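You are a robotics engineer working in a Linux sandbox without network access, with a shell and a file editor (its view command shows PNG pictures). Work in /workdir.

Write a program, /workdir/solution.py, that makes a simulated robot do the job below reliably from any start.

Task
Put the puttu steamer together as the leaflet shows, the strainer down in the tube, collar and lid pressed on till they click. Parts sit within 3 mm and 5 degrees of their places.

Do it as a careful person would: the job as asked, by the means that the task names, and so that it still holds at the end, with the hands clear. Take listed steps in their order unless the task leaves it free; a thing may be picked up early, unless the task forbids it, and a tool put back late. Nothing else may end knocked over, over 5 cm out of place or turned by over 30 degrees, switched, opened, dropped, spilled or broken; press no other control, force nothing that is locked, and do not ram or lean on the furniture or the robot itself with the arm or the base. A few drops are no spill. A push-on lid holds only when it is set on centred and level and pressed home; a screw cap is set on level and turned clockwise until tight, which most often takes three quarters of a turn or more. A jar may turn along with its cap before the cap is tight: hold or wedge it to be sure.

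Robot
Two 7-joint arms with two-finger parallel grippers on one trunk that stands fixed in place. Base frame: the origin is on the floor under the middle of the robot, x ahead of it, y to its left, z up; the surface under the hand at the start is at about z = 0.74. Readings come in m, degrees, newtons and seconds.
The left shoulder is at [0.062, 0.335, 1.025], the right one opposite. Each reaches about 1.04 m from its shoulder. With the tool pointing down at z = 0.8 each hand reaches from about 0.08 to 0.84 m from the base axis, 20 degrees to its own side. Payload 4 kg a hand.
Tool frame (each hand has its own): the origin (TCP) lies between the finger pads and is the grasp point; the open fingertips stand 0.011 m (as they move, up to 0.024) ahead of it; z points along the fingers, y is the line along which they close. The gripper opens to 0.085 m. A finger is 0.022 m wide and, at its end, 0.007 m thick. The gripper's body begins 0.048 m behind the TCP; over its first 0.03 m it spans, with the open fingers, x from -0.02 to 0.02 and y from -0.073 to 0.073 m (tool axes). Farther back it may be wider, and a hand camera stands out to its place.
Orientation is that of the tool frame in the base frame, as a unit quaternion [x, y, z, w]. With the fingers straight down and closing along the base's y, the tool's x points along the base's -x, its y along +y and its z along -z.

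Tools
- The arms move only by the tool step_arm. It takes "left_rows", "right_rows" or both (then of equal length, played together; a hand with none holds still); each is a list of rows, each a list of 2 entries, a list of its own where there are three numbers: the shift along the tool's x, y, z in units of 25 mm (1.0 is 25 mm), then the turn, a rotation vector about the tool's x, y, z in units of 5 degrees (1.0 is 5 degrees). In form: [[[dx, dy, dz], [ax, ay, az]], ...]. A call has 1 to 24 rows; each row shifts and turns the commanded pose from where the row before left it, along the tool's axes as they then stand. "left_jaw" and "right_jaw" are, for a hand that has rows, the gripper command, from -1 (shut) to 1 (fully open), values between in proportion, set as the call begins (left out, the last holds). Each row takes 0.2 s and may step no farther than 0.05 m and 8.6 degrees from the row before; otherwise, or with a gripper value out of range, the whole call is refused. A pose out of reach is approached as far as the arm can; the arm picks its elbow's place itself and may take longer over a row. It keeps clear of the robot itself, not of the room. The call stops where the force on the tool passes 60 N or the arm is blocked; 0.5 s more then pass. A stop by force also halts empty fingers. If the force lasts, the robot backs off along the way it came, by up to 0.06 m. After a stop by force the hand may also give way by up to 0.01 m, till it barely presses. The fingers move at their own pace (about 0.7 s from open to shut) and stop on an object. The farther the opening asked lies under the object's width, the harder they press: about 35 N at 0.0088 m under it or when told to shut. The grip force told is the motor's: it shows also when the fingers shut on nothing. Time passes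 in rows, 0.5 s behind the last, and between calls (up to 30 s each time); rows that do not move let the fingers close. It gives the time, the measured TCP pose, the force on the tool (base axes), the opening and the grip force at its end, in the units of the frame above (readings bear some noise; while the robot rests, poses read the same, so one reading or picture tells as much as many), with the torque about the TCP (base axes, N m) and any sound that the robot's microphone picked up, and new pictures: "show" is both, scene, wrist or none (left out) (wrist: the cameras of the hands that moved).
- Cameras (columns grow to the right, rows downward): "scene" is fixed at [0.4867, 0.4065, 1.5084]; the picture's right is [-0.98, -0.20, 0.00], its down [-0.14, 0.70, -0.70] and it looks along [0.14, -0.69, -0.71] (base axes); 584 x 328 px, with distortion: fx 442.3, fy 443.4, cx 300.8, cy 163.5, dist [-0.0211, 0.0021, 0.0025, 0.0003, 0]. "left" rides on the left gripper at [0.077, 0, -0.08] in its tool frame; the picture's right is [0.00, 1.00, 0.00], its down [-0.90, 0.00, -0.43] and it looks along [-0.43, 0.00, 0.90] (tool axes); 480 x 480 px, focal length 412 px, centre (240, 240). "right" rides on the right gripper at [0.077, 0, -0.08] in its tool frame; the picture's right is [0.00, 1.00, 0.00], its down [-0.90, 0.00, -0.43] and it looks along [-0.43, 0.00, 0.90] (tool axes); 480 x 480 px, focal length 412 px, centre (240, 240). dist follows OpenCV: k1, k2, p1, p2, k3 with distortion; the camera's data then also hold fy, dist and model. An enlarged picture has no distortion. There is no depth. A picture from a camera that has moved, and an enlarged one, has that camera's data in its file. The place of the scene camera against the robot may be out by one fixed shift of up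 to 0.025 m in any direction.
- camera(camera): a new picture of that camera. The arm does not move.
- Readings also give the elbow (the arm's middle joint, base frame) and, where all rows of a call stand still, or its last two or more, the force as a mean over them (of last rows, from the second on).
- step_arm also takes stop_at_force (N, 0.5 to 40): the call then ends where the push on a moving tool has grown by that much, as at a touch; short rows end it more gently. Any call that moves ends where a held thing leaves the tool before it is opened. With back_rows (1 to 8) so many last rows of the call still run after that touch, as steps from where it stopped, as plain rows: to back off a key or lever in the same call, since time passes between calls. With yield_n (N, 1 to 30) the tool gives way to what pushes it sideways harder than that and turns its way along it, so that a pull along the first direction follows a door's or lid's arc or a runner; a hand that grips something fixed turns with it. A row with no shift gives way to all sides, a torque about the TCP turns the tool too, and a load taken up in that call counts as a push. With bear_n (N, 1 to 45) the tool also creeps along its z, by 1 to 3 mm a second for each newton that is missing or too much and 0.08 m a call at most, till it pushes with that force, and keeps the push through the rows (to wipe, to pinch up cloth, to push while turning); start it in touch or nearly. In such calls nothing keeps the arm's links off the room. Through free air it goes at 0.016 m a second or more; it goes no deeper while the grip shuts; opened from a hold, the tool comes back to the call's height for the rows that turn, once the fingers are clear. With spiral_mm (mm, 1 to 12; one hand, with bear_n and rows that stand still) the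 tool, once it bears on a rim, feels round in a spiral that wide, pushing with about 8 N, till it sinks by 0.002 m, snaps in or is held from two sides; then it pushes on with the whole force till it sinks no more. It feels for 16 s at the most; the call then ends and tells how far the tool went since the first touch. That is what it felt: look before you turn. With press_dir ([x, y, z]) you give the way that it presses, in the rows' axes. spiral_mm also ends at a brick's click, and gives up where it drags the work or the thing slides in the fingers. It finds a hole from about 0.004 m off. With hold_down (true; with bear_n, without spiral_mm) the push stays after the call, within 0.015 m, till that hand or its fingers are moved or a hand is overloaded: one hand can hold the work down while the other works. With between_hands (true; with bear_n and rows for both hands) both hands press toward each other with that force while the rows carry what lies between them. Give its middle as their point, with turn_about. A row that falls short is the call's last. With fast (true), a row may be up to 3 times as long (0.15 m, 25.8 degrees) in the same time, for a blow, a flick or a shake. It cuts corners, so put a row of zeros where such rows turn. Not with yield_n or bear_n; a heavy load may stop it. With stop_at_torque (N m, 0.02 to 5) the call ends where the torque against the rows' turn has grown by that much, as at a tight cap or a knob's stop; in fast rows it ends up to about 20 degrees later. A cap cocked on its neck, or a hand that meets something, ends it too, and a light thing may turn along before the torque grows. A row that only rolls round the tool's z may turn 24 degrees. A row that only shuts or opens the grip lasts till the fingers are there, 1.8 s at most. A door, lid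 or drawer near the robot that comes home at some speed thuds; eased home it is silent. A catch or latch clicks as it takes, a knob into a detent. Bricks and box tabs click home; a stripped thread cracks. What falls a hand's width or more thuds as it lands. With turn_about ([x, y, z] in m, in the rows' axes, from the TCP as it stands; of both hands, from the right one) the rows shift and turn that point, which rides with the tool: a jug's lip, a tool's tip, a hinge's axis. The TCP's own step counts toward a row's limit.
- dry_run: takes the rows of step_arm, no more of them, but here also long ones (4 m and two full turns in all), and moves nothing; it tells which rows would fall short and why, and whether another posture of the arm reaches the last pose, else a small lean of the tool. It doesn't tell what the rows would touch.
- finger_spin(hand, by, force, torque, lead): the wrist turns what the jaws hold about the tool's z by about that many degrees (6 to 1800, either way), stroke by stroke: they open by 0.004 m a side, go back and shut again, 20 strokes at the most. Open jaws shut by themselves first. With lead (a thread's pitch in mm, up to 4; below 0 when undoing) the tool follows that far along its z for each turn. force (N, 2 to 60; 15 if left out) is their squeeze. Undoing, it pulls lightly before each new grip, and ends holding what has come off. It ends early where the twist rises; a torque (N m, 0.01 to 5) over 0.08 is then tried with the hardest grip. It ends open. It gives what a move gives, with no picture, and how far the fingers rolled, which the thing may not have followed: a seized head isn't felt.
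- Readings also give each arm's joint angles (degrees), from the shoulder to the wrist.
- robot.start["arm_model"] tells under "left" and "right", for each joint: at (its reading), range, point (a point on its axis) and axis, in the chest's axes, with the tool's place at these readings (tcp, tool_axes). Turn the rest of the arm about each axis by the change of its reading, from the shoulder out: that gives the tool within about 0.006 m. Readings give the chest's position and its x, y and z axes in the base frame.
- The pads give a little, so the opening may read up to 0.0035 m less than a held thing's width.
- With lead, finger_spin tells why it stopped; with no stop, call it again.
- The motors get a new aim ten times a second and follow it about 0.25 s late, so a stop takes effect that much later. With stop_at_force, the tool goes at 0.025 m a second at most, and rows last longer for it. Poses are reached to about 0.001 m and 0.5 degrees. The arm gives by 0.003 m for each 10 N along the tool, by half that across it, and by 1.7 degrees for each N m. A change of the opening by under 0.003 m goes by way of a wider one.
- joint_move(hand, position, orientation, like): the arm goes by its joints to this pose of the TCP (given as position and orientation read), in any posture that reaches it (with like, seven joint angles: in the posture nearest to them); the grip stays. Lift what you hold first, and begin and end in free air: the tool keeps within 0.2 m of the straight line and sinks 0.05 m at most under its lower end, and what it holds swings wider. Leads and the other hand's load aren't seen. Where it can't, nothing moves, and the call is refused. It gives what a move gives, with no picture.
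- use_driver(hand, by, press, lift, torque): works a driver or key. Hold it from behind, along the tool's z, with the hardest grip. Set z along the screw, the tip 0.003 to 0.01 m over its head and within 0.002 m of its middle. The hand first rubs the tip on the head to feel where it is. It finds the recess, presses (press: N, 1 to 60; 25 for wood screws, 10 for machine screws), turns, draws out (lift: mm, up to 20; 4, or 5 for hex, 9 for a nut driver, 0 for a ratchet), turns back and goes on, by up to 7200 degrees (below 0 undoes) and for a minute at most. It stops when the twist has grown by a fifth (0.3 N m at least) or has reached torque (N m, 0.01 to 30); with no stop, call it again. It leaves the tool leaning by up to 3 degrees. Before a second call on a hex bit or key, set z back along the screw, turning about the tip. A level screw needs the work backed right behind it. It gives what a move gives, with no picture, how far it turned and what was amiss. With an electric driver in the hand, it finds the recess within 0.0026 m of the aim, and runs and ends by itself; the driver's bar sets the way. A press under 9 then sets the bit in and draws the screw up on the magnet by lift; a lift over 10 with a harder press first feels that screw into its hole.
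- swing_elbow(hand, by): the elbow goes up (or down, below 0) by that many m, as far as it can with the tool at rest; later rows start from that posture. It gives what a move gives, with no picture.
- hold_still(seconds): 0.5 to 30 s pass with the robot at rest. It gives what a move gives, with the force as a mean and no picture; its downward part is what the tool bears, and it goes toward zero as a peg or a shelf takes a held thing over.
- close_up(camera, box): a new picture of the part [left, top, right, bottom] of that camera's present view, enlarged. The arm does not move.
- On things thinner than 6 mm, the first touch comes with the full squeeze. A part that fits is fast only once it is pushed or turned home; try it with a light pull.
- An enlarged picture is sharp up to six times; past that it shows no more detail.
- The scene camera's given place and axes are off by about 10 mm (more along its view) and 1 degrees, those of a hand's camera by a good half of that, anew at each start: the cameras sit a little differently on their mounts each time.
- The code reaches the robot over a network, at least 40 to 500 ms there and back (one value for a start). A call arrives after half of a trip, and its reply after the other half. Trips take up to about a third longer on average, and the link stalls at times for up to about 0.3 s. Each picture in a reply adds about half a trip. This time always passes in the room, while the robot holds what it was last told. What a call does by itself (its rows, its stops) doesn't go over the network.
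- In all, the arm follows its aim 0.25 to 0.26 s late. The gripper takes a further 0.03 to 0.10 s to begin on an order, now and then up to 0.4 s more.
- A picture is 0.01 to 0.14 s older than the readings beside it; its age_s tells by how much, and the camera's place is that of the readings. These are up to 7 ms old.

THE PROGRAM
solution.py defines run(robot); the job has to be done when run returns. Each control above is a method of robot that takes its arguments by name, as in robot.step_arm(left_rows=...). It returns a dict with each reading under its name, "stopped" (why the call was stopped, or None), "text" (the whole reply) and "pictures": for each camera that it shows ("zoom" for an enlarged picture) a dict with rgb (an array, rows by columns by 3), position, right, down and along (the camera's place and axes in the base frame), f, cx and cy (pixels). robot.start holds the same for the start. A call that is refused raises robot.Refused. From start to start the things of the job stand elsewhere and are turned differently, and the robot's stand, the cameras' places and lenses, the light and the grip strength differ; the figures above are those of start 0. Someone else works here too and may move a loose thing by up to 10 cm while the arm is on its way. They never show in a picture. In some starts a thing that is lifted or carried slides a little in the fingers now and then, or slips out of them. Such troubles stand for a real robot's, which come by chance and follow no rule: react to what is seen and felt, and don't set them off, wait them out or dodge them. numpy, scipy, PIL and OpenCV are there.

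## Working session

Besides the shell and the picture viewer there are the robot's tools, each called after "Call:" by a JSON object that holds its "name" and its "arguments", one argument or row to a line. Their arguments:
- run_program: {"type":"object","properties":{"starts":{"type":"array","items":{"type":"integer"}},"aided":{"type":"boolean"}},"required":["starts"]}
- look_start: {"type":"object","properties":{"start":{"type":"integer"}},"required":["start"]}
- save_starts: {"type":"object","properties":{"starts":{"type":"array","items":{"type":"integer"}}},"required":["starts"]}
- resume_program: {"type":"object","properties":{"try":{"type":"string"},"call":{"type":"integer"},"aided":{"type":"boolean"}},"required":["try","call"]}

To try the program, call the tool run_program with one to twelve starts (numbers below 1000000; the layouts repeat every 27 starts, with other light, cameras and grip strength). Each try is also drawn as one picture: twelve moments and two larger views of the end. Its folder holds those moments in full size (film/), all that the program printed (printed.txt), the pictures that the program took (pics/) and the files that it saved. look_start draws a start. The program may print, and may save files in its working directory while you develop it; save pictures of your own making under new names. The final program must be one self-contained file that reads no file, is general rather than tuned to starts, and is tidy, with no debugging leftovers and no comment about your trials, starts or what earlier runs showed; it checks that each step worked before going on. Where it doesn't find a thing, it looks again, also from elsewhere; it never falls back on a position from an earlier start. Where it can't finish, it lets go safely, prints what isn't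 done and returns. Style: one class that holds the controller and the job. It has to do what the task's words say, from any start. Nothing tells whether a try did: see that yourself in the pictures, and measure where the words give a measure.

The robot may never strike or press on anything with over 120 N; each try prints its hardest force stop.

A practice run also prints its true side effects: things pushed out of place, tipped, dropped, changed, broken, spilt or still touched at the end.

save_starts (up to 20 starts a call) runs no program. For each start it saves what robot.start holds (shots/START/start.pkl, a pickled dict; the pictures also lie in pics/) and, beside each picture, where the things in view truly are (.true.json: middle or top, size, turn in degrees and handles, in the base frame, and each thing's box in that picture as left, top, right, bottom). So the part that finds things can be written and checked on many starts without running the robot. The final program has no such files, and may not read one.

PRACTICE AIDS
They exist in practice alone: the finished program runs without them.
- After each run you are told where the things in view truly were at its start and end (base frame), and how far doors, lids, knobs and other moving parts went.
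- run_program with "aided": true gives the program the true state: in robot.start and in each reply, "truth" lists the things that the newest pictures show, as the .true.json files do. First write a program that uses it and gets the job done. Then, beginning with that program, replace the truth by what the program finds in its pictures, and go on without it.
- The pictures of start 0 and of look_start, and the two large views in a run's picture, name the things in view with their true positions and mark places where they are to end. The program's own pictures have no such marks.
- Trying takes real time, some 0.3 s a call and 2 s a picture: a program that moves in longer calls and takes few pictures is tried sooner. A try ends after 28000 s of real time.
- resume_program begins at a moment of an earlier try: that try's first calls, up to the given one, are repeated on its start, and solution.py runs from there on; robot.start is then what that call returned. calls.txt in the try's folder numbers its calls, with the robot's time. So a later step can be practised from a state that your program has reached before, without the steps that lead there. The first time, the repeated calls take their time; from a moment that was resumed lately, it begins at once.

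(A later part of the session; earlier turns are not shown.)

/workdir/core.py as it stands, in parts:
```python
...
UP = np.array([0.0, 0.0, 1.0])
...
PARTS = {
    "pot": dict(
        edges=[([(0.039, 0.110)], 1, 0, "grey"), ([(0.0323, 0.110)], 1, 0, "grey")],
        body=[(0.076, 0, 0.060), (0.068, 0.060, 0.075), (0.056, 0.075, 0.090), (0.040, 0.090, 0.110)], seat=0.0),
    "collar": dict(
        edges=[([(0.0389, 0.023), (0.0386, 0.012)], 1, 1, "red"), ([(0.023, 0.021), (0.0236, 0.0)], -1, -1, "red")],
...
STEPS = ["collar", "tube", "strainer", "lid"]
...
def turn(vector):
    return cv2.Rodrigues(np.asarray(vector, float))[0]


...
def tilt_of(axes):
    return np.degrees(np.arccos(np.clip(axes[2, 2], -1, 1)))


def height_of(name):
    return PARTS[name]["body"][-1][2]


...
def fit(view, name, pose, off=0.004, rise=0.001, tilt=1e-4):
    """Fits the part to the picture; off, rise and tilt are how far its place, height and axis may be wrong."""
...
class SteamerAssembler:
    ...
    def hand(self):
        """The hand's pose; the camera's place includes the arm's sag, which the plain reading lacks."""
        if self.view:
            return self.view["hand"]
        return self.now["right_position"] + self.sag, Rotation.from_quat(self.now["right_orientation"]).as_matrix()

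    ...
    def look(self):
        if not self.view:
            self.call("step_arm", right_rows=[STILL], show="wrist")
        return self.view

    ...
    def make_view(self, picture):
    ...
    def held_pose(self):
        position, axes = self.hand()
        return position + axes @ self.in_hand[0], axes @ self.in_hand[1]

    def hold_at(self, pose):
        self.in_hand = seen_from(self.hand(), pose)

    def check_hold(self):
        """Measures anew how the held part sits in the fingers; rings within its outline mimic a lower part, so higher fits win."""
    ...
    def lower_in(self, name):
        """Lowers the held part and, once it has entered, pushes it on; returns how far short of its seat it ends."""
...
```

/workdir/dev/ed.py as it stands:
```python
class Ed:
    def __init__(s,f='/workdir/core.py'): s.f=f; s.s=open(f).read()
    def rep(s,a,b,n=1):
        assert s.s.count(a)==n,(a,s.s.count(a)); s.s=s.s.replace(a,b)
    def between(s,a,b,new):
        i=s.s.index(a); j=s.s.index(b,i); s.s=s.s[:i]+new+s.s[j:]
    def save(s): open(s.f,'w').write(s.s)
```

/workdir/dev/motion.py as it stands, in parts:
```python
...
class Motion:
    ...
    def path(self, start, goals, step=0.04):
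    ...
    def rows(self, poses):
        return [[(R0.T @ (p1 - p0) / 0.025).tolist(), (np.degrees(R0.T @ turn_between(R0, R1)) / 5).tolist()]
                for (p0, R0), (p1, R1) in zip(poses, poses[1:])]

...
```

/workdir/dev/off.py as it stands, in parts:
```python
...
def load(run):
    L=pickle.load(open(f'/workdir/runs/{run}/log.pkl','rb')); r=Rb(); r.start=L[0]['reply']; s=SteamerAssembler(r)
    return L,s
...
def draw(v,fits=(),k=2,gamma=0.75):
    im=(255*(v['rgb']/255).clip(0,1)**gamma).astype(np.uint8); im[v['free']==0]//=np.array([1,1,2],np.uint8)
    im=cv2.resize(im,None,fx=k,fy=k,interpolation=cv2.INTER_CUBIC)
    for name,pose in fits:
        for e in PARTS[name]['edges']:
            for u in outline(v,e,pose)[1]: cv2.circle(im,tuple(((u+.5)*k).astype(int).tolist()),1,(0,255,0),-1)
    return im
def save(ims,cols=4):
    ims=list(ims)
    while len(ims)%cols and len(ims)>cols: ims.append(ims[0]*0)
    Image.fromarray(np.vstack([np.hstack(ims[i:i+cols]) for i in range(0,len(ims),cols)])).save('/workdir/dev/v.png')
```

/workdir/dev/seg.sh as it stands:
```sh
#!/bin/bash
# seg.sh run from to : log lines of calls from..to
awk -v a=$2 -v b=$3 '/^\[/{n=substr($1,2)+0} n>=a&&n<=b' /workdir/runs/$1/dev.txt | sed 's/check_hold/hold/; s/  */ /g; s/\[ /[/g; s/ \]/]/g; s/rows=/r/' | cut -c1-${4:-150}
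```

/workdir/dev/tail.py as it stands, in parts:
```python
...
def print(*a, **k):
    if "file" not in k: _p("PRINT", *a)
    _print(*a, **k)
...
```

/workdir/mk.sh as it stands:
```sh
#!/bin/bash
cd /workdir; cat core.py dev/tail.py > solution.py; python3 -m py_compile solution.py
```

```bash
cd /workdir/dev; cat slides.py; cat > t36.py <<'E'
from off import *
import sys
H=pickle.load(open('/tmp/holds.pkl','rb'))
L,s=load('025_start55')
# true tilt of the held part against the tilt that a rigid hold would give
for name in STEPS:
  for h in H:
    if h['name']!=name: continue
    s.mount_error=h['mount']; s.held=name; s.in_hand=h['in_hand']; row=[]; big=False; e0=None
    for n,r,t,l in h['steps']:
        s.now=r; s.view=s.make_view(r['pictures']['right'])
        p,a=s.held_pose()
        if t['t']!=r['t']: continue
        e=s.hand()[1].T@(np.array(t['centre'])-p-a[:,2]*height_of(name)/2)*1000
        if e0 is None: e0=e
        row.append(f"{e[0]:.0f},{e[1]:.0f},{e[2]:.0f}/{t['tilt']}v{tilt_of(a):.0f}")
        big|=np.linalg.norm(e)>3.5 or abs(t['tilt']-tilt_of(a))>2
    if big: print(name,h['run'],' '.join(row[:12]))
E
OMP_NUM_THREADS=1 timeout 500 python3 t36.py | cut -c1-220
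```

```text
from off import *
import glob,os
for d in sorted(sum([glob.glob(f'/workdir/runs/{a}_start*') for a in sys.argv[1:]],[])):
    if not os.path.exists(d+'/log.pkl'): continue
    L=pickle.load(open(d+'/log.pkl','rb')); out=[]; ref={}
    for i,l in enumerate(L):
        r=l['reply']
        if 'right_width' not in r: continue
        for n in STEPS:
            held=abs(r['right_width']-PARTS[n]['width'])<0.003 and r['right_finger_force']>20
            if not held: ref.pop(n,None); continue
            t=l['truth'].get(n)
            if not t or t['t']!=r['t']: continue
            A=Rotation.from_quat(r['right_orientation']).as_matrix(); x=A.T@(np.array(t['centre'])-r['right_position'])*1000
            if n in ref and np.linalg.norm(x-ref[n])>2.2: out.append(f"{i}:{n[:3]}{np.round(x-ref[n]).astype(int).tolist()}t{t['tilt']}"+('S' if r['stopped'] else ''))
            ref[n]=x
    print(d.split('/')[-1],' '.join(out))
collar 022_start31 0,1,0/0v0 -0,1,0/2v2 -0,1,0/1v1 -0,1,-1/2v2 0,1,-0/2v2 0,0,-0/2v2 -0,0,0/0v2
collar 024_start45 -0,-2,0/0v0 -1,-3,4/2v1 -0,-3,4/1v1 -1,-3,3/2v2 -1,-3,4/0v2
collar 024_start48 -1,-2,-1/0v0 -0,-2,-1/1v1 0,-2,-0/1v1 -0,-2,-1/1v1 0,-2,-0/2v1 1,-2,-0/7v1
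collar 024_start51 -1,2,0/0v0 -1,0,-0/2v2 -1,1,-0/1v1 -1,1,-0/1v1 -1,1,0/4v1 0,1,-1/8v2
collar 025_start55 0,-0,0/0v0 1,0,-0/2v2 1,-1,0/2v2 1,0,1/2v2 2,-0,0/4v2 1,-0,0/9v2
tube 022_start32 1,-0,-1/0v0 0,-0,6/1v1 -0,0,6/1v0 0,-0,6/1v1 0,-0,6/0v0 1,-0,6/0v0
tube 022_start38 0,-0,-1/0v0 0,0,0/0v0 -1,0,5/0v0 -1,1,5/1v2 -0,0,5/1v1 -1,1,6/0v1 -0,1,5/0v1
tube 025_start51 -0,0,-1/0v0 -0,0,0/1v0 -0,0,-0/0v1 -1,0,-1/1v1 -0,0,-0/1v2 -0,1,-0/2v2 -1,-0,-0/2v2 -0,1,0/2v2 -1,-0,-0/1v1 -1,0,-0/0v1 -0,0,-0/1v1 -0,-0,0/2v2
strainer 022_start32 1,1,-1/0v0 -0,1,6/0v0 0,0,6/0v0 -0,1,6/0v0 0,0,5/0v0 -0,0,6/0v0
strainer 022_start38 -0,-1,-1/0v0 -1,-1,4/0v0 -1,-1,4/0v0 -0,-1,3/1v1 -1,-1,3/0v1 -2,-2,8/0v1
strainer 024_start48 0,0,-0/0v0 -0,0,2/0v0 -0,0,2/0v0 -0,1,2/0v0 -0,0,1/0v0 -0,-0,7/0v0 -1,0,7/0v0
strainer 024_start49 0,-0,-1/0v0 -2,1,5/1v1 -1,1,5/0v0 -1,1,5/0v0 -1,0,5/0v0 -1,0,5/0v0 -1,1,5/0v0
lid 025_start37 1,-2,-1/0v0 1,-1,-0/2v2 1,-2,-1/2v2 1,-2,-1/1v1 1,-1,-0/1v1 1,-1,-3/0v1
lid 025_start51 0,2,0/0v0 -1,1,8/2v2 -1,2,8/13v13 -4,2,7/2v14 -4,2,6/1v15 -5,1,6/0v15 -5,2,7/1v16 -5,2,6/1v16
```

```bash
cd /workdir/dev; python3 - <<'E'
import pickle
H=pickle.load(open('/tmp/holds.pkl','rb'))
for n in ('collar','tube','strainer','lid'):
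    G=[h for h in H if h['name']==n and h['steps']]
    for h in G:
        for st in h['steps']: st[1]['pictures']={'right':st[1]['pictures']['right']}
    pickle.dump(G,open(f'/tmp/holds_{n}.pkl','wb'))
E
cat > t37.py <<'E'
from off import *
import sys,time
L,s=load('025_start55')
def new(self,cost=0.03):
    view, (foot, axes) = self.look(), self.held_pose()
    grip, hinge = foot + axes[:, 2] * (PARTS[self.held]["tips"] + 0.005), self.hand()[1][:, 1]
    fits = []
    for (swing, tilt), slide in product([(0, 1e-4), (0, 0.05), (-0.1, 0.05), (0.1, 0.05)], (0, 0.006, -0.006, 0.012)):
        guess = grip + turn(hinge * swing) @ (foot - grip) - slide * UP, turn(hinge * swing) @ axes
        fits.append(fit(view, self.held, guess, rise=0.005, tilt=tilt))
        if fits[0]["merits"][0] > 0.8 and fits[0]["merits"][1]>0.4 and abs(fits[0]["pose"][0][2] - foot[2]) < 0.002:
            break
    fits = [f for f in fits if f["merits"][0] > 0.55]
    if fits:
        f=max(fits, key=lambda f: f["merits"].sum() + 25 * min(f["pose"][0][2] - foot[2], 0) - cost * tilt_of(axes.T @ f["pose"][1]))
        self.hold_at(f["pose"]); return f['merits']
    return np.zeros(2)
V={'old':lambda:s.check_hold(),'new':lambda:new(s),'new6':lambda:new(s,0.06)}
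for name in sys.argv[2:]:
  H=pickle.load(open(f'/tmp/holds_{name}.pkl','rb'))
  for k in sys.argv[1].split(','):
    E=[]; rows=[]; t0=time.time(); M=[]
    for h in H:
        s.mount_error=h['mount']; s.held=name; s.in_hand=h['in_hand']; row=[]; e0=None
        for n,r,t,l in h['steps']:
            s.now=r; s.view=s.make_view(r['pictures']['right'])
            if e0 is None:
                p,a=s.held_pose(); e0=s.hand()[1].T@(p+a[:,2]*height_of(name)/2-t['centre'])*1000*(t['t']==r['t']); e0[2]=0
            m=V[k]()
            if m is not None: M.append(m)
            p,a=s.held_pose()
            if t['t']!=r['t']: continue
            e=s.hand()[1].T@(p+a[:,2]*height_of(name)/2-t['centre'])*1000-e0
            E.append(np.r_[e,tilt_of(a)-t['tilt']]); row.append((np.linalg.norm(e)+abs(E[-1][3])/2,n,E[-1].round(1).tolist()))
        if row: rows.append((max(row),h['run']))
    E=np.array(E); d=np.hypot(E[:,0],E[:,1])
    print(name,k,len(E),'sd',E.std(0),'xy',np.percentile(d,[50,90,97,100]),'z',np.percentile(abs(E[:,2]),[90,100]),'tilt',np.percentile(abs(E[:,3]),[90,97,100]),f'{time.time()-t0:.0f}s', np.percentile(M,[5,25,50],axis=0).T.round(2).tolist() if M else '')
    print('     ',[(b,a[1],a[2]) for a,b in sorted(rows)[-3:]],flush=True)
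E
(OMP_NUM_THREADS=1 timeout 550 python3 t37.py old,new,new6 tube collar > /tmp/a.txt & OMP_NUM_THREADS=1 timeout 550 python3 t37.py old,new,new6 lid strainer > /tmp/b.txt; wait); cat /tmp/a.txt /tmp/b.txt
```

```text
tube old 214 sd [1.76 0.88 0.7  0.88] xy [1.42 3.13 3.78 7.25] z [1.28 2.37] tilt [1.68 1.82 3.79] 28s 
      [('024_start47', 83, [-3.6, 0.2, -0.1, -1.8]), ('025_start51', 71, [-5.2, 3.1, 1.1, 1.6]), ('022_start39', 33, [6.9, 2.3, -0.7, 3.8])]
tube new 214 sd [1.55 1.02 0.69 0.71] xy [1.39 3.17 3.83 4.9 ] z [1.43 2.61] tilt [1.3  1.84 2.58] 54s [[0.67, 0.75, 0.93], [0.46, 0.69, 0.79]]
      [('022_start38', 39, [-3.0, -0.4, 2.0, 0.8]), ('024_start47', 94, [-3.9, -0.5, 0.3, 2.5]), ('025_start51', 84, [4.6, 1.7, -0.1, 2.4])]
tube new6 214 sd [1.07 1.07 0.74 0.43] xy [1.21 2.36 3.13 4.9 ] z [1.46 2.61] tilt [0.76 1.03 2.37] 52s [[0.66, 0.76, 0.93], [0.43, 0.69, 0.79]]
      [('022_start38', 39, [-3.0, -0.4, 2.0, 0.8]), ('024_start47', 104, [4.1, 0.5, -0.5, 0.3]), ('025_start51', 84, [4.6, 1.7, -0.1, 2.4])]
collar old 154 sd [0.95 1.22 1.04 1.04] xy [1.34 2.21 2.83 3.58] z [2.17 3.64] tilt [1.72 1.89 2.24] 14s 
      [('024_start49', 21, [-1.9, -2.9, 2.0, -0.8]), ('022_start40', 17, [-0.0, -1.7, 3.3, 1.7]), ('022_start38', 23, [-2.4, 1.8, 2.5, -1.5])]
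collar new 154 sd [0.93 1.22 0.83 0.69] xy [1.37 2.22 2.59 3.3 ] z [1.83 2.97] tilt [0.99 1.97 2.87] 15s [[0.97, 0.98, 0.98], [0.74, 0.86, 0.89]]
      [('022_start40', 16, [-0.0, -1.8, 3.0, -0.4]), ('024_start49', 23, [-1.6, -2.9, 1.7, 0.4]), ('024_start51', 24, [-1.6, 1.8, 2.0, -2.0])]
collar new6 154 sd [0.95 1.22 0.86 0.87] xy [1.38 2.22 2.59 3.3 ] z [1.88 3.31] tilt [0.99 1.97 7.03] 14s [[0.97, 0.98, 0.98], [0.74, 0.86, 0.89]]
      [('024_start49', 23, [-1.6, -2.9, 1.7, 0.4]), ('024_start51', 24, [-1.6, 1.8, 2.0, -2.0]), ('025_start55', 23, [-2.0, -0.5, 3.3, -7.0])]
lid old 167 sd [0.95 1.4  1.19 1.88] xy [1.23 3.13 3.69 4.07] z [2.3  5.37] tilt [ 1.79  1.98 12.96] 18s 
      [('024_start50', 62, [-2.9, -0.3, 4.0, 1.3]), ('025_start37', 62, [-2.5, -2.3, 2.9, 5.0]), ('025_start51', 125, [1.9, 3.6, -5.4, 13.0])]
lid new 167 sd [1.29 1.42 1.36 3.2 ] xy [1.31 2.71 4.01 9.77] z [2.38 4.89] tilt [ 1.84  6.04 23.05] 40s [[0.67, 0.83, 0.89], [0.36, 0.45, 0.53]]
      [('024_start50', 62, [-2.7, -0.7, 3.7, 0.7]), ('024_start44', 113, [2.0, -1.3, -4.9, 5.9]), ('025_start51', 131, [8.7, 4.4, -4.4, 23.0])]
lid new6 167 sd [1.24 1.39 1.04 3.12] xy [1.24 2.71 4.02 9.77] z [2.27 4.37] tilt [ 1.79  4.9  23.05] 40s [[0.67, 0.84, 0.9], [0.29, 0.45, 0.52]]
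      [('024_start49', 77, [-0.4, -3.7, 2.4, -0.9]), ('024_start50', 62, [-2.7, -0.7, 3.7, 0.7]), ('025_start51', 131, [8.7, 4.4, -4.4, 23.0])]
strainer old 151 sd [0.88 1.03 1.2  0.37] xy [1.03 2.22 2.9  3.67] z [2.64 4.35] tilt [0.66 0.9  1.27] 18s 
      [('022_start40', 42, [-0.4, -0.2, 4.4, 0.2]), ('024_start45', 65, [1.8, 3.1, -2.0, 1.2]), ('024_start48', 56, [1.8, 1.3, -4.2, 0.3])]
strainer new 151 sd [0.86 1.03 1.25 0.38] xy [0.98 2.09 2.87 3.82] z [2.8  4.65] tilt [0.68 0.91 1.14] 27s [[0.0, 0.89, 0.93], [0.0, 0.4, 0.51]]
      [('024_start49', 63, [-1.8, -1.8, 3.3, 0.2]), ('024_start45', 65, [1.8, 3.1, -2.0, 1.1]), ('024_start48', 56, [2.1, 1.2, -4.7, 0.5])]
strainer new6 151 sd [0.85 1.02 1.25 0.36] xy [0.97 2.04 2.87 3.82] z [2.8  4.65] tilt [0.63 0.85 1.14] 29s [[0.0, 0.89, 0.93], [0.0, 0.41, 0.51]]
      [('024_start49', 63, [-1.8, -1.8, 3.3, 0.2]), ('024_start45', 65, [1.8, 3.1, -2.0, 1.1]), ('024_start48', 56, [2.1, 1.2, -4.7, 0.5])]
```

```bash
cd /workdir/dev; dev=1; ./seg.sh 025_start51 121 133 150 | grep -v -E "route|travel"; cat > t38.py <<'E'
from off import *
import sys
L,s=load('025_start55')
H=pickle.load(open(f'/tmp/holds_lid.pkl','rb'))
ims=[]
for run,ns in (('025_start51',(124,125)),):
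  h=[h for h in H if h['run']==run][-1]
  s.mount_error=h['mount']; s.held='lid'; s.in_hand=h['in_hand']
  for n,r,t,l in h['steps']:
    if n not in ns: continue
    s.now=r; s.view=s.make_view(r['pictures']['right'])
    view, (foot, axes) = s.look(), s.held_pose()
    grip, hinge = foot + axes[:, 2] * (PARTS['lid']["tips"] + 0.005), s.hand()[1][:, 1]
    F=[]
    for (swing, tilt), slide in product([(0, 1e-4), (0, 0.05), (-0.1, 0.05), (0.1, 0.05)], (0, 0.006, -0.006, 0.012)):
        guess = grip + turn(hinge * swing) @ (foot - grip) - slide * UP, turn(hinge * swing) @ axes
        f=fit(view, 'lid', guess, rise=0.005, tilt=tilt); F.append(f)
        print(n,swing,tilt,slide,f['merits'],f['shown'],(f['pose'][0]-foot)*1000,round(tilt_of(axes.T@f['pose'][1]),1))
    ims.append(draw(view,[('lid',F[1]['pose'])])[380:,180:780])
save(ims)
E
OMP_NUM_THREADS=1 python3 t38.py
```

```text
[121] t=362.4 r3 p=[573.4 -379.9 814.] F=[-0.3 -0.4 -1.] w=50.5 
 locate lid off 0.2 foot [575.8 -380.7 739.8] tilt 0.0 | err [0.8 -0.7 0.3] tt 0 
[122] t=365.5 r9 saf=4 p=[573.9 -383. 789.9] F=[-0.5 -0.3 0.7] w=50.5 
 locate lid off 0.3 foot [575.5 -380.7 739.7] tilt 0.0 | err [0.5 -0.7 0.2] tt 0 
[123] t=367.7 r3 jaw=-1.0 p=[574.1 -382.9 790.3] F=[-0.9 1.1 0.2] w=22.8 
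[124] t=369.6 r6 p=[574.3 -381.8 840.1] F=[0.1 0.3 -0.8] w=22.8 
 hold [-7.7 0.4 48.9] foot [576. -382.3 789.3] tilt 1.7 | err [-0.6 -0.2 -0.2] tt 0 m [94 49] sh [55 60] 
[125] t=373.6 r16 p=[530.8 -164.9 1112.2] F=[-0.4 -0.3 -0.2] w=21.4 
 hold [-11.5 0.8 49.9] foot [527.7 -166.9 1059.7] tilt 14.8 | err [1.4 -1.2 5.6] tt 2 m [86 60] sh [56 60] 
 locate tube off 0.1 foot [589.5 -141.5 844.2] tilt 0.0 | err [0.5 -0.5 -0.3] tt 0 
[126] t=376.2 r6 p=[579.9 -143.8 1064.4] F=[-0.1 1. -0.7] w=21.4 
 hold [-12. 1. 50.1] foot [588.4 -141.6 1012.2] tilt 1.0 | err [-0.4 -1.3 4.7] tt 13 m [79 30] sh [60 57] 
[127] t=377.9 r3 p=[580.8 -143.8 1057.5] F=[1.5 -0.3 3.4] w=21.4 heard: pop
 hold [-15.3 0.3 50.6] foot [587.6 -141.4 1004.] tilt 2.1 | err [0.3 -0.6 3.5] tt 2 m [47 21] sh [57 63] 
[128] t=379.6 r3 p=[580. -143.3 1056.] F=[-0.2 -0.1 2.1] w=22.0 heard: snap
 hold [-20.1 0.6 55.6] foot [586. -142.2 995.9] tilt 1.0 | err [-1.2 -0.9 -3.6] tt 1 m [29 24] sh [54 63] 
[129] t=381.1 r3 p=[581.5 -144.3 1061.4] F=[-0.1 -0.4 -0.2] w=22.0 
 hold [-20.3 0.8 55.7] foot [587.5 -142.7 1001.] tilt 0.8 | err [-0.7 -1.5 -3.5] tt 0 m [90 92] sh [51 60] 
[130] t=383.6 r10 saf=3 p=[583.2 -144.2 1043.7] F=[-0.5 0.3 0.5] w=22.0 STOP touch 9 
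 hold [-20.4 0.7 55.4] foot [588.8 -142.7 983.6] tilt 0.7 | err [-1.2 -1.5 -2.9] tt 1 m [86 94] sh [51 57] 
[131] t=386.4 r24 saf=14 p=[583.9 -144.4 1042.5] F=[-0.7 0.6 1.3] w=22.0 STOP touch 11 heard: snap
 hold [-20.8 0.8 55.] foot [589.8 -142.3 982.8] tilt 0.9 | err [-1.1 -1. -2.7] tt 1 m [88 94] sh [50 57] 
 lower_in lid short -2.5 
[132] t=388.0 r3 jaw=-0.25 p=[583.8 -144.6 1042.5] F=[0.4 -0.9 -0.6] w=32.0 
[133] t=389.6 r5 p=[582.4 -143.4 1086.3] F=[0.1 0. 0.1] w=32.0 
 inspect lid d=[-0. 0.4 -3.5] tilt 0.6 foot [587.3 -142.2 981.8] tilt 0.0 | err [-0.7 -0.2 -3.7] tt 0 clicks 1 m [68 95] sh [66 100] 
124 0 0.0001 0 [0.92 0.17] [0.56 0.64] [-0.29 -2.39 -1.51] 0.0
124 0 0.0001 0.006 [0.81 0.11] [0.56 0.64] [-1.54 -2.35 -7.18] 0.0
124 0 0.0001 -0.006 [0.92 0.18] [0.56 0.61] [-0.27 -2.38 -1.46] 0.0
124 0 0.0001 0.012 [0.81 0.12] [0.56 0.64] [-1.58 -2.27 -7.23] 0.0
124 0 0.05 0 [0.94 0.47] [0.57 0.58] [ 0.09 -2.31 -0.72] 1.7
124 0 0.05 0.006 [0.82 0.14] [0.57 0.61] [-1.42 -2.29 -7.03] 1.0
124 0 0.05 -0.006 [0.94 0.47] [0.57 0.58] [ 0.1 -2.3 -0.7] 1.7
124 0 0.05 0.012 [0.82 0.13] [0.56 0.64] [-1.66 -2.24 -7.42] 0.6
124 -0.1 0.05 0 [0.94 0.47] [0.57 0.58] [ 0.08 -2.31 -0.71] 1.6
124 -0.1 0.05 0.006 [0.92 0.2 ] [0.57 0.61] [-1.25 -2.8  -3.37] 3.9
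124 -0.1 0.05 -0.006 [0.63 0.46] [0.52 0.58] [-5.03 -2.41  0.92] 10.0
124 -0.1 0.05 0.012 [ 0.83 -0.03] [0.57 0.64] [-2.34 -3.43 -8.19] 3.8
124 0.1 0.05 0 [0.85 0.46] [0.56 0.61] [ 0.3  -2.34 -3.25] 6.3
124 0.1 0.05 0.006 [0.84 0.04] [0.56 0.64] [-0.91 -2.73 -5.88] 1.9
124 0.1 0.05 -0.006 [0.95 0.47] [0.56 0.58] [ 0.1  -2.3  -0.72] 1.8
124 0.1 0.05 0.012 [0.8  0.08] [0.57 0.64] [-1.87 -1.94 -9.57] 1.5
125 0 0.0001 0 [ 0.55 -0.09] [0.56 0.48] [ 2.63 -0.75  5.25] 0.0
125 0 0.0001 0.006 [0.91 0.58] [0.58 0.55] [ 0.89 -2.02 -8.87] 0.0
125 0 0.0001 -0.006 [ 0.73 -0.23] [0.52 0.48] [ 0.37 -4.12  6.11] 0.0
125 0 0.0001 0.012 [0.91 0.57] [0.58 0.55] [ 0.86 -2.03 -8.93] 0.0
125 0 0.05 0 [0.53 0.09] [0.56 0.55] [ 1.71 -1.02  3.5 ] 5.0
125 0 0.05 0.006 [0.91 0.66] [0.58 0.55] [ 0.96 -1.99 -8.55] 1.4
125 0 0.05 -0.006 [ 0.74 -0.08] [0.52 0.48] [-0.28 -4.    5.22] 1.9
125 0 0.05 0.012 [0.77 0.1 ] [0.59 0.58] [ -0.04  -2.88 -15.66] 3.8
125 -0.1 0.05 0 [0.74 0.14] [0.56 0.52] [-0.95 -3.8   3.39] 12.7
125 -0.1 0.05 0.006 [0.79 0.69] [0.56 0.55] [-2.39 -3.83 -1.87] 13.5
125 -0.1 0.05 -0.006 [ 0.84 -0.03] [0.53 0.52] [-2.43 -3.23  3.02] 2.2
125 -0.1 0.05 0.012 [0.91 0.36] [0.59 0.58] [ 0.74 -2.12 -9.17] 1.7
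125 0.1 0.05 0 [0.85 0.25] [0.57 0.58] [ 1.81 -1.36 -6.3 ] 6.0
125 0.1 0.05 0.006 [0.91 0.62] [0.58 0.52] [ 0.97 -1.98 -8.56] 1.5
125 0.1 0.05 -0.006 [ 0.43 -0.16] [0.56 0.52] [ 4.3  -0.44  8.97] 5.0
125 0.1 0.05 0.012 [0.87 0.58] [0.58 0.58] [  1.26  -1.93 -12.52] 8.2
```

View /workdir/dev/v.png

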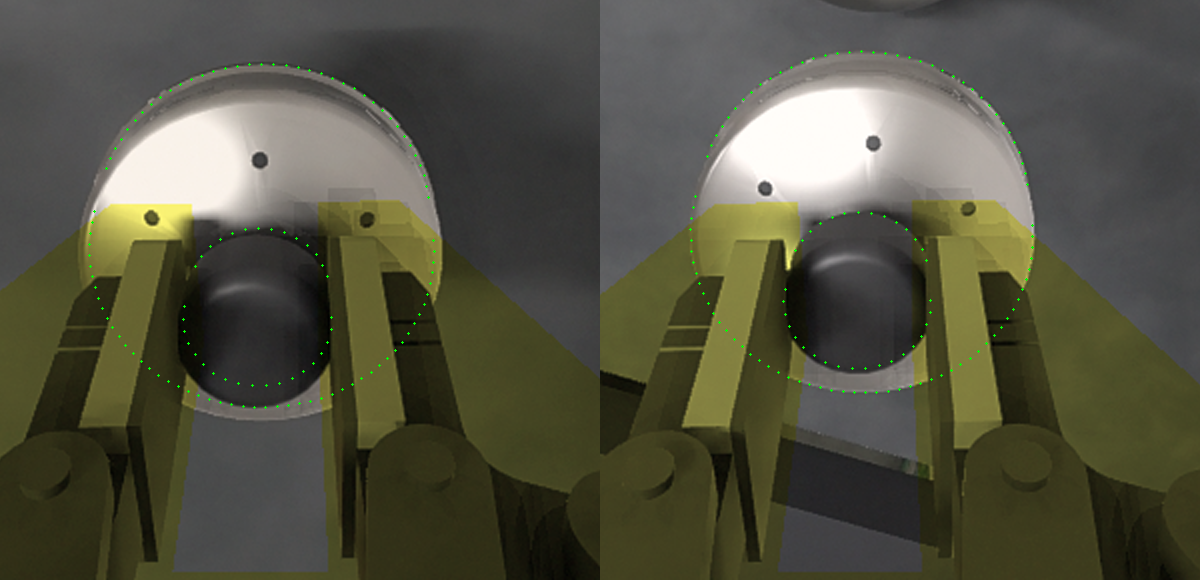

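```bash
cd /workdir; python3 - <<'E'
import sys; sys.path.insert(0,'dev')
from ed import Ed
e=Ed()
e.between('''    def check_hold(self):''','''    def inspect''','''    def check_hold(self):
        """Measures anew how the held part sits in the fingers.

        Rings within its outline mimic a lower or tilted part, so fits that keep it high and straight win.
        """
        view, (foot, axes), part = self.look(), self.held_pose(), PARTS[self.held]
        grip, hinge = foot + axes[:, 2] * (part["tips"] + 0.005), self.hand()[1][:, 1]
        swings = [(0, 1e-4)] + [(swing, 0.05) for swing in (0, -0.1, 0.1) if part["swings"]]
        fits = []
        for (swing, tilt), slide in product(swings, (0, 0.006, -0.006, 0.012)):
            guess = grip + turn(hinge * swing) @ (foot - grip) - slide * UP, turn(hinge * swing) @ axes
            fits.append(fit(view, self.held, guess, rise=0.005, tilt=tilt))
            if all(fits[0]["merits"] > (0.8, 0.4)) and abs(fits[0]["pose"][0][2] - foot[2]) < 0.002:
                break

        def worth(found):
            return found["merits"].sum() + 25 * min(found["pose"][0][2] - foot[2], 0) - 0.03 * tilt_of(axes.T @ found["pose"][1])

        fits = [f for f in fits if f["merits"][0] > 0.55]
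        if fits:
            self.hold_at(max(fits, key=worth)["pose"])

''')
e.rep("span=0.055, leans=55,","span=0.055, leans=55, swings=True,")
e.rep("span=0.049, leans=45,","span=0.049, leans=45, swings=False,")
e.rep("span=0.0, leans=20,","span=0.0, leans=20, swings=True,")
e.rep("span=0.0, leans=55,","span=0.0, leans=55, swings=True,")
e.rep('''# rests: (tilt''','''# swings: whether it can tip in the pads
# rests: (tilt''')
e.rep("if -0.004 < self.lower_in(name) < 0.007:","if -0.009 < self.lower_in(name) < 0.007 or PARTS[name][\"clicks\"] and self.clicks > 0:")
e.save()
E
./mk.sh; cd dev; (OMP_NUM_THREADS=1 timeout 550 python3 t37.py old tube collar > /tmp/a.txt & OMP_NUM_THREADS=1 timeout 550 python3 t37.py old lid strainer > /tmp/b.txt; wait); cat /tmp/a.txt /tmp/b.txt; ./seg.sh 024_start44 108 116 150 | grep -v -E "route|travel"
```

```text
tube old 214 sd [1.01 1.08 0.73 0.43] xy [1.15 2.35 3.15 4.9 ] z [1.46 2.61] tilt [0.77 1.01 2.37] 24s 
      [('022_start38', 39, [-3.0, -0.4, 2.0, 0.8]), ('024_start47', 104, [4.1, 0.5, -0.5, 0.3]), ('025_start51', 84, [4.6, 1.7, -0.1, 2.4])]
collar old 154 sd [0.93 1.22 0.83 0.69] xy [1.37 2.22 2.59 3.3 ] z [1.83 2.97] tilt [0.99 1.97 2.87] 16s 
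      [('022_start40', 16, [-0.0, -1.8, 3.0, -0.4]), ('024_start49', 23, [-1.6, -2.9, 1.7, 0.4]), ('024_start51', 24, [-1.6, 1.8, 2.0, -2.0])]
lid old 167 sd [1.29 1.42 1.36 3.2 ] xy [1.31 2.71 4.01 9.77] z [2.38 4.89] tilt [ 1.84  6.04 23.05] 39s 
      [('024_start50', 62, [-2.7, -0.7, 3.7, 0.7]), ('024_start44', 113, [2.0, -1.3, -4.9, 5.9]), ('025_start51', 131, [8.7, 4.4, -4.4, 23.0])]
strainer old 151 sd [0.86 1.03 1.25 0.38] xy [0.98 2.09 2.87 3.82] z [2.8  4.65] tilt [0.68 0.91 1.14] 31s 
      [('024_start49', 63, [-1.8, -1.8, 3.3, 0.2]), ('024_start45', 65, [1.8, 3.1, -2.0, 1.1]), ('024_start48', 56, [2.1, 1.2, -4.7, 0.5])]
[108] t=345.1 r6 p=[602.8 -293.5 839.4] F=[0.2 0.4 -0.3] w=22.6 
 hold [-5.9 0.3 48.5] foot [604.1 -291.5 789.2] tilt 1.4 | err [-0.1 -0.9 -0.3] tt 0 m [92 52] sh [57 54] 
[109] t=349.1 r16 p=[511.7 -191.7 1110.5] F=[0.4 -0.4 -0.1] w=22.6 
 hold [-5.7 0.3 48.3] foot [512.6 -191.9 1060.2] tilt 0.3 | err [-0.3 -0.9 -0.3] tt 2 m [94 40] sh [57 54] 
 locate tube off 0.5 foot [569.3 -172.2 844.] tilt 0.0 | err [-0.7 -0.2 -0.5] tt 0 
[110] t=351.4 r6 p=[568.2 -171.7 1062.] F=[0.4 0.6 -0.8] w=22.6 
 hold [-6.3 0.4 51.5] foot [569.5 -172. 1008.5] tilt 0.4 | err [-0.6 -0.9 -1.] tt 1 m [18 16] sh [61 60] 
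[111] t=353.1 r3 p=[568.4 -172. 1056.5] F=[0.6 -1. -0.4] w=22.6 
 hold [-6.4 0.4 51.6] foot [569.3 -172.3 1002.7] tilt 0.1 | err [-0.7 -0.4 -0.8] tt 1 m [93 52] sh [57 60] 
[112] t=355.6 r11 saf=3 p=[569.2 -171.9 1039.6] F=[-0.4 -0.1 1.] w=22.6 STOP touch 9 heard: pop
 hold [-6.3 0.4 51.6] foot [570.5 -171.9 986.1] tilt 0.2 | err [-0.5 -0.9 -0.4] tt 1 m [83 53] sh [57 60] 
[113] t=358.6 r24 saf=14 p=[568.3 -172.4 1038.1] F=[-0.7 0.5 0.1] w=22.6 STOP touch 11 heard: snap
 hold [-6.1 0.5 51.5] foot [570.2 -172.2 984.9] tilt 1.3 | err [-1.2 -0.4 -0.6] tt 0 m [88 55] sh [57 60] 
 lower_in lid short -0.1 
[114] t=361.7 r12 bear_n=4 press_dir=[-0.16, 0.0, 0.99] p=[568.3 -172.6 1037.9] F=[-1.2 0.2 3.7] w=22.6 heard: pop
[115] t=364.0 r3 jaw=-0.26 p=[568.2 -172.5 1038.1] F=[-0.8 0.4 -0.1] w=32.0 heard: snap
[116] t=365.6 r5 p=[569.1 -171.9 1081.8] F=[-0.4 -0.5 0.4] w=32.0 
 inspect lid d=[-0.6 -0. -0.4] tilt 0.9 foot [568.6 -172.6 984.6] tilt 0.0 | err [-0.4 -0.6 -0.9] tt 0 clicks 0 m [80 95] sh [83 100] 
```

```bash
cd /workdir; python3 - <<'E'
import sys; sys.path.insert(0,'dev')
from ed import Ed
e=Ed()
e.between('''        fits = []
        for (swing, tilt), slide''','''    def inspect''','''        best = (-np.inf, (foot, axes))
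        for slide, (swing, tilt) in product((0, 0.006, -0.006, 0.012), swings):
            guess = grip + turn(hinge * swing) @ (foot - grip) - slide * UP, turn(hinge * swing) @ axes
            found = fit(view, self.held, guess, rise=0.005, tilt=tilt)
            risen, tipped = found["pose"][0][2] - foot[2], tilt_of(axes.T @ found["pose"][1])
            worth = found["merits"].sum() + 25 * min(risen, 0) - 0.03 * tipped
            if found["merits"][0] > 0.55 and worth > best[0]:
                best = (worth, found["pose"])
            if all(found["merits"] > (0.75, 0.4)) and abs(risen) < 0.002 and tipped < 3:
                break
        self.hold_at(best[1])

''')
e.save()
E
./mk.sh; cd dev; (OMP_NUM_THREADS=1 timeout 550 python3 t37.py old tube collar > /tmp/a.txt & OMP_NUM_THREADS=1 timeout 550 python3 t37.py old lid strainer > /tmp/b.txt; wait); cat /tmp/a.txt /tmp/b.txt
```

```text
tube old 214 sd [1.01 1.08 0.74 0.43] xy [1.15 2.35 3.15 4.9 ] z [1.46 2.61] tilt [0.77 1.01 2.37] 25s 
      [('022_start38', 39, [-3.0, -0.4, 2.0, 0.8]), ('024_start47', 104, [4.1, 0.5, -0.5, 0.3]), ('025_start51', 84, [4.6, 1.7, -0.1, 2.4])]
collar old 154 sd [0.94 1.22 0.86 0.67] xy [1.37 2.25 2.59 3.3 ] z [1.83 2.97] tilt [0.95 1.9  2.87] 16s 
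      [('022_start40', 16, [-0.0, -1.8, 3.0, -0.4]), ('024_start49', 23, [-1.6, -2.9, 1.7, 0.4]), ('024_start51', 23, [-0.8, 1.5, 1.8, -2.9])]
lid old 167 sd [1.28 1.42 1.35 3.21] xy [1.27 2.72 4.01 9.74] z [2.38 4.89] tilt [ 1.84  6.04 23.13] 30s 
      [('024_start50', 62, [-2.7, -0.7, 3.7, 0.7]), ('024_start44', 113, [2.0, -1.3, -4.9, 5.9]), ('025_start51', 131, [8.7, 4.4, -4.3, 23.1])]
strainer old 151 sd [0.86 1.03 1.25 0.38] xy [0.98 2.09 2.87 3.82] z [2.8  4.65] tilt [0.7  0.93 1.14] 25s 
      [('024_start49', 63, [-1.8, -1.8, 3.3, 0.2]), ('024_start45', 65, [1.8, 3.1, -2.0, 1.1]), ('024_start48', 56, [2.1, 1.2, -4.7, 0.5])]
```

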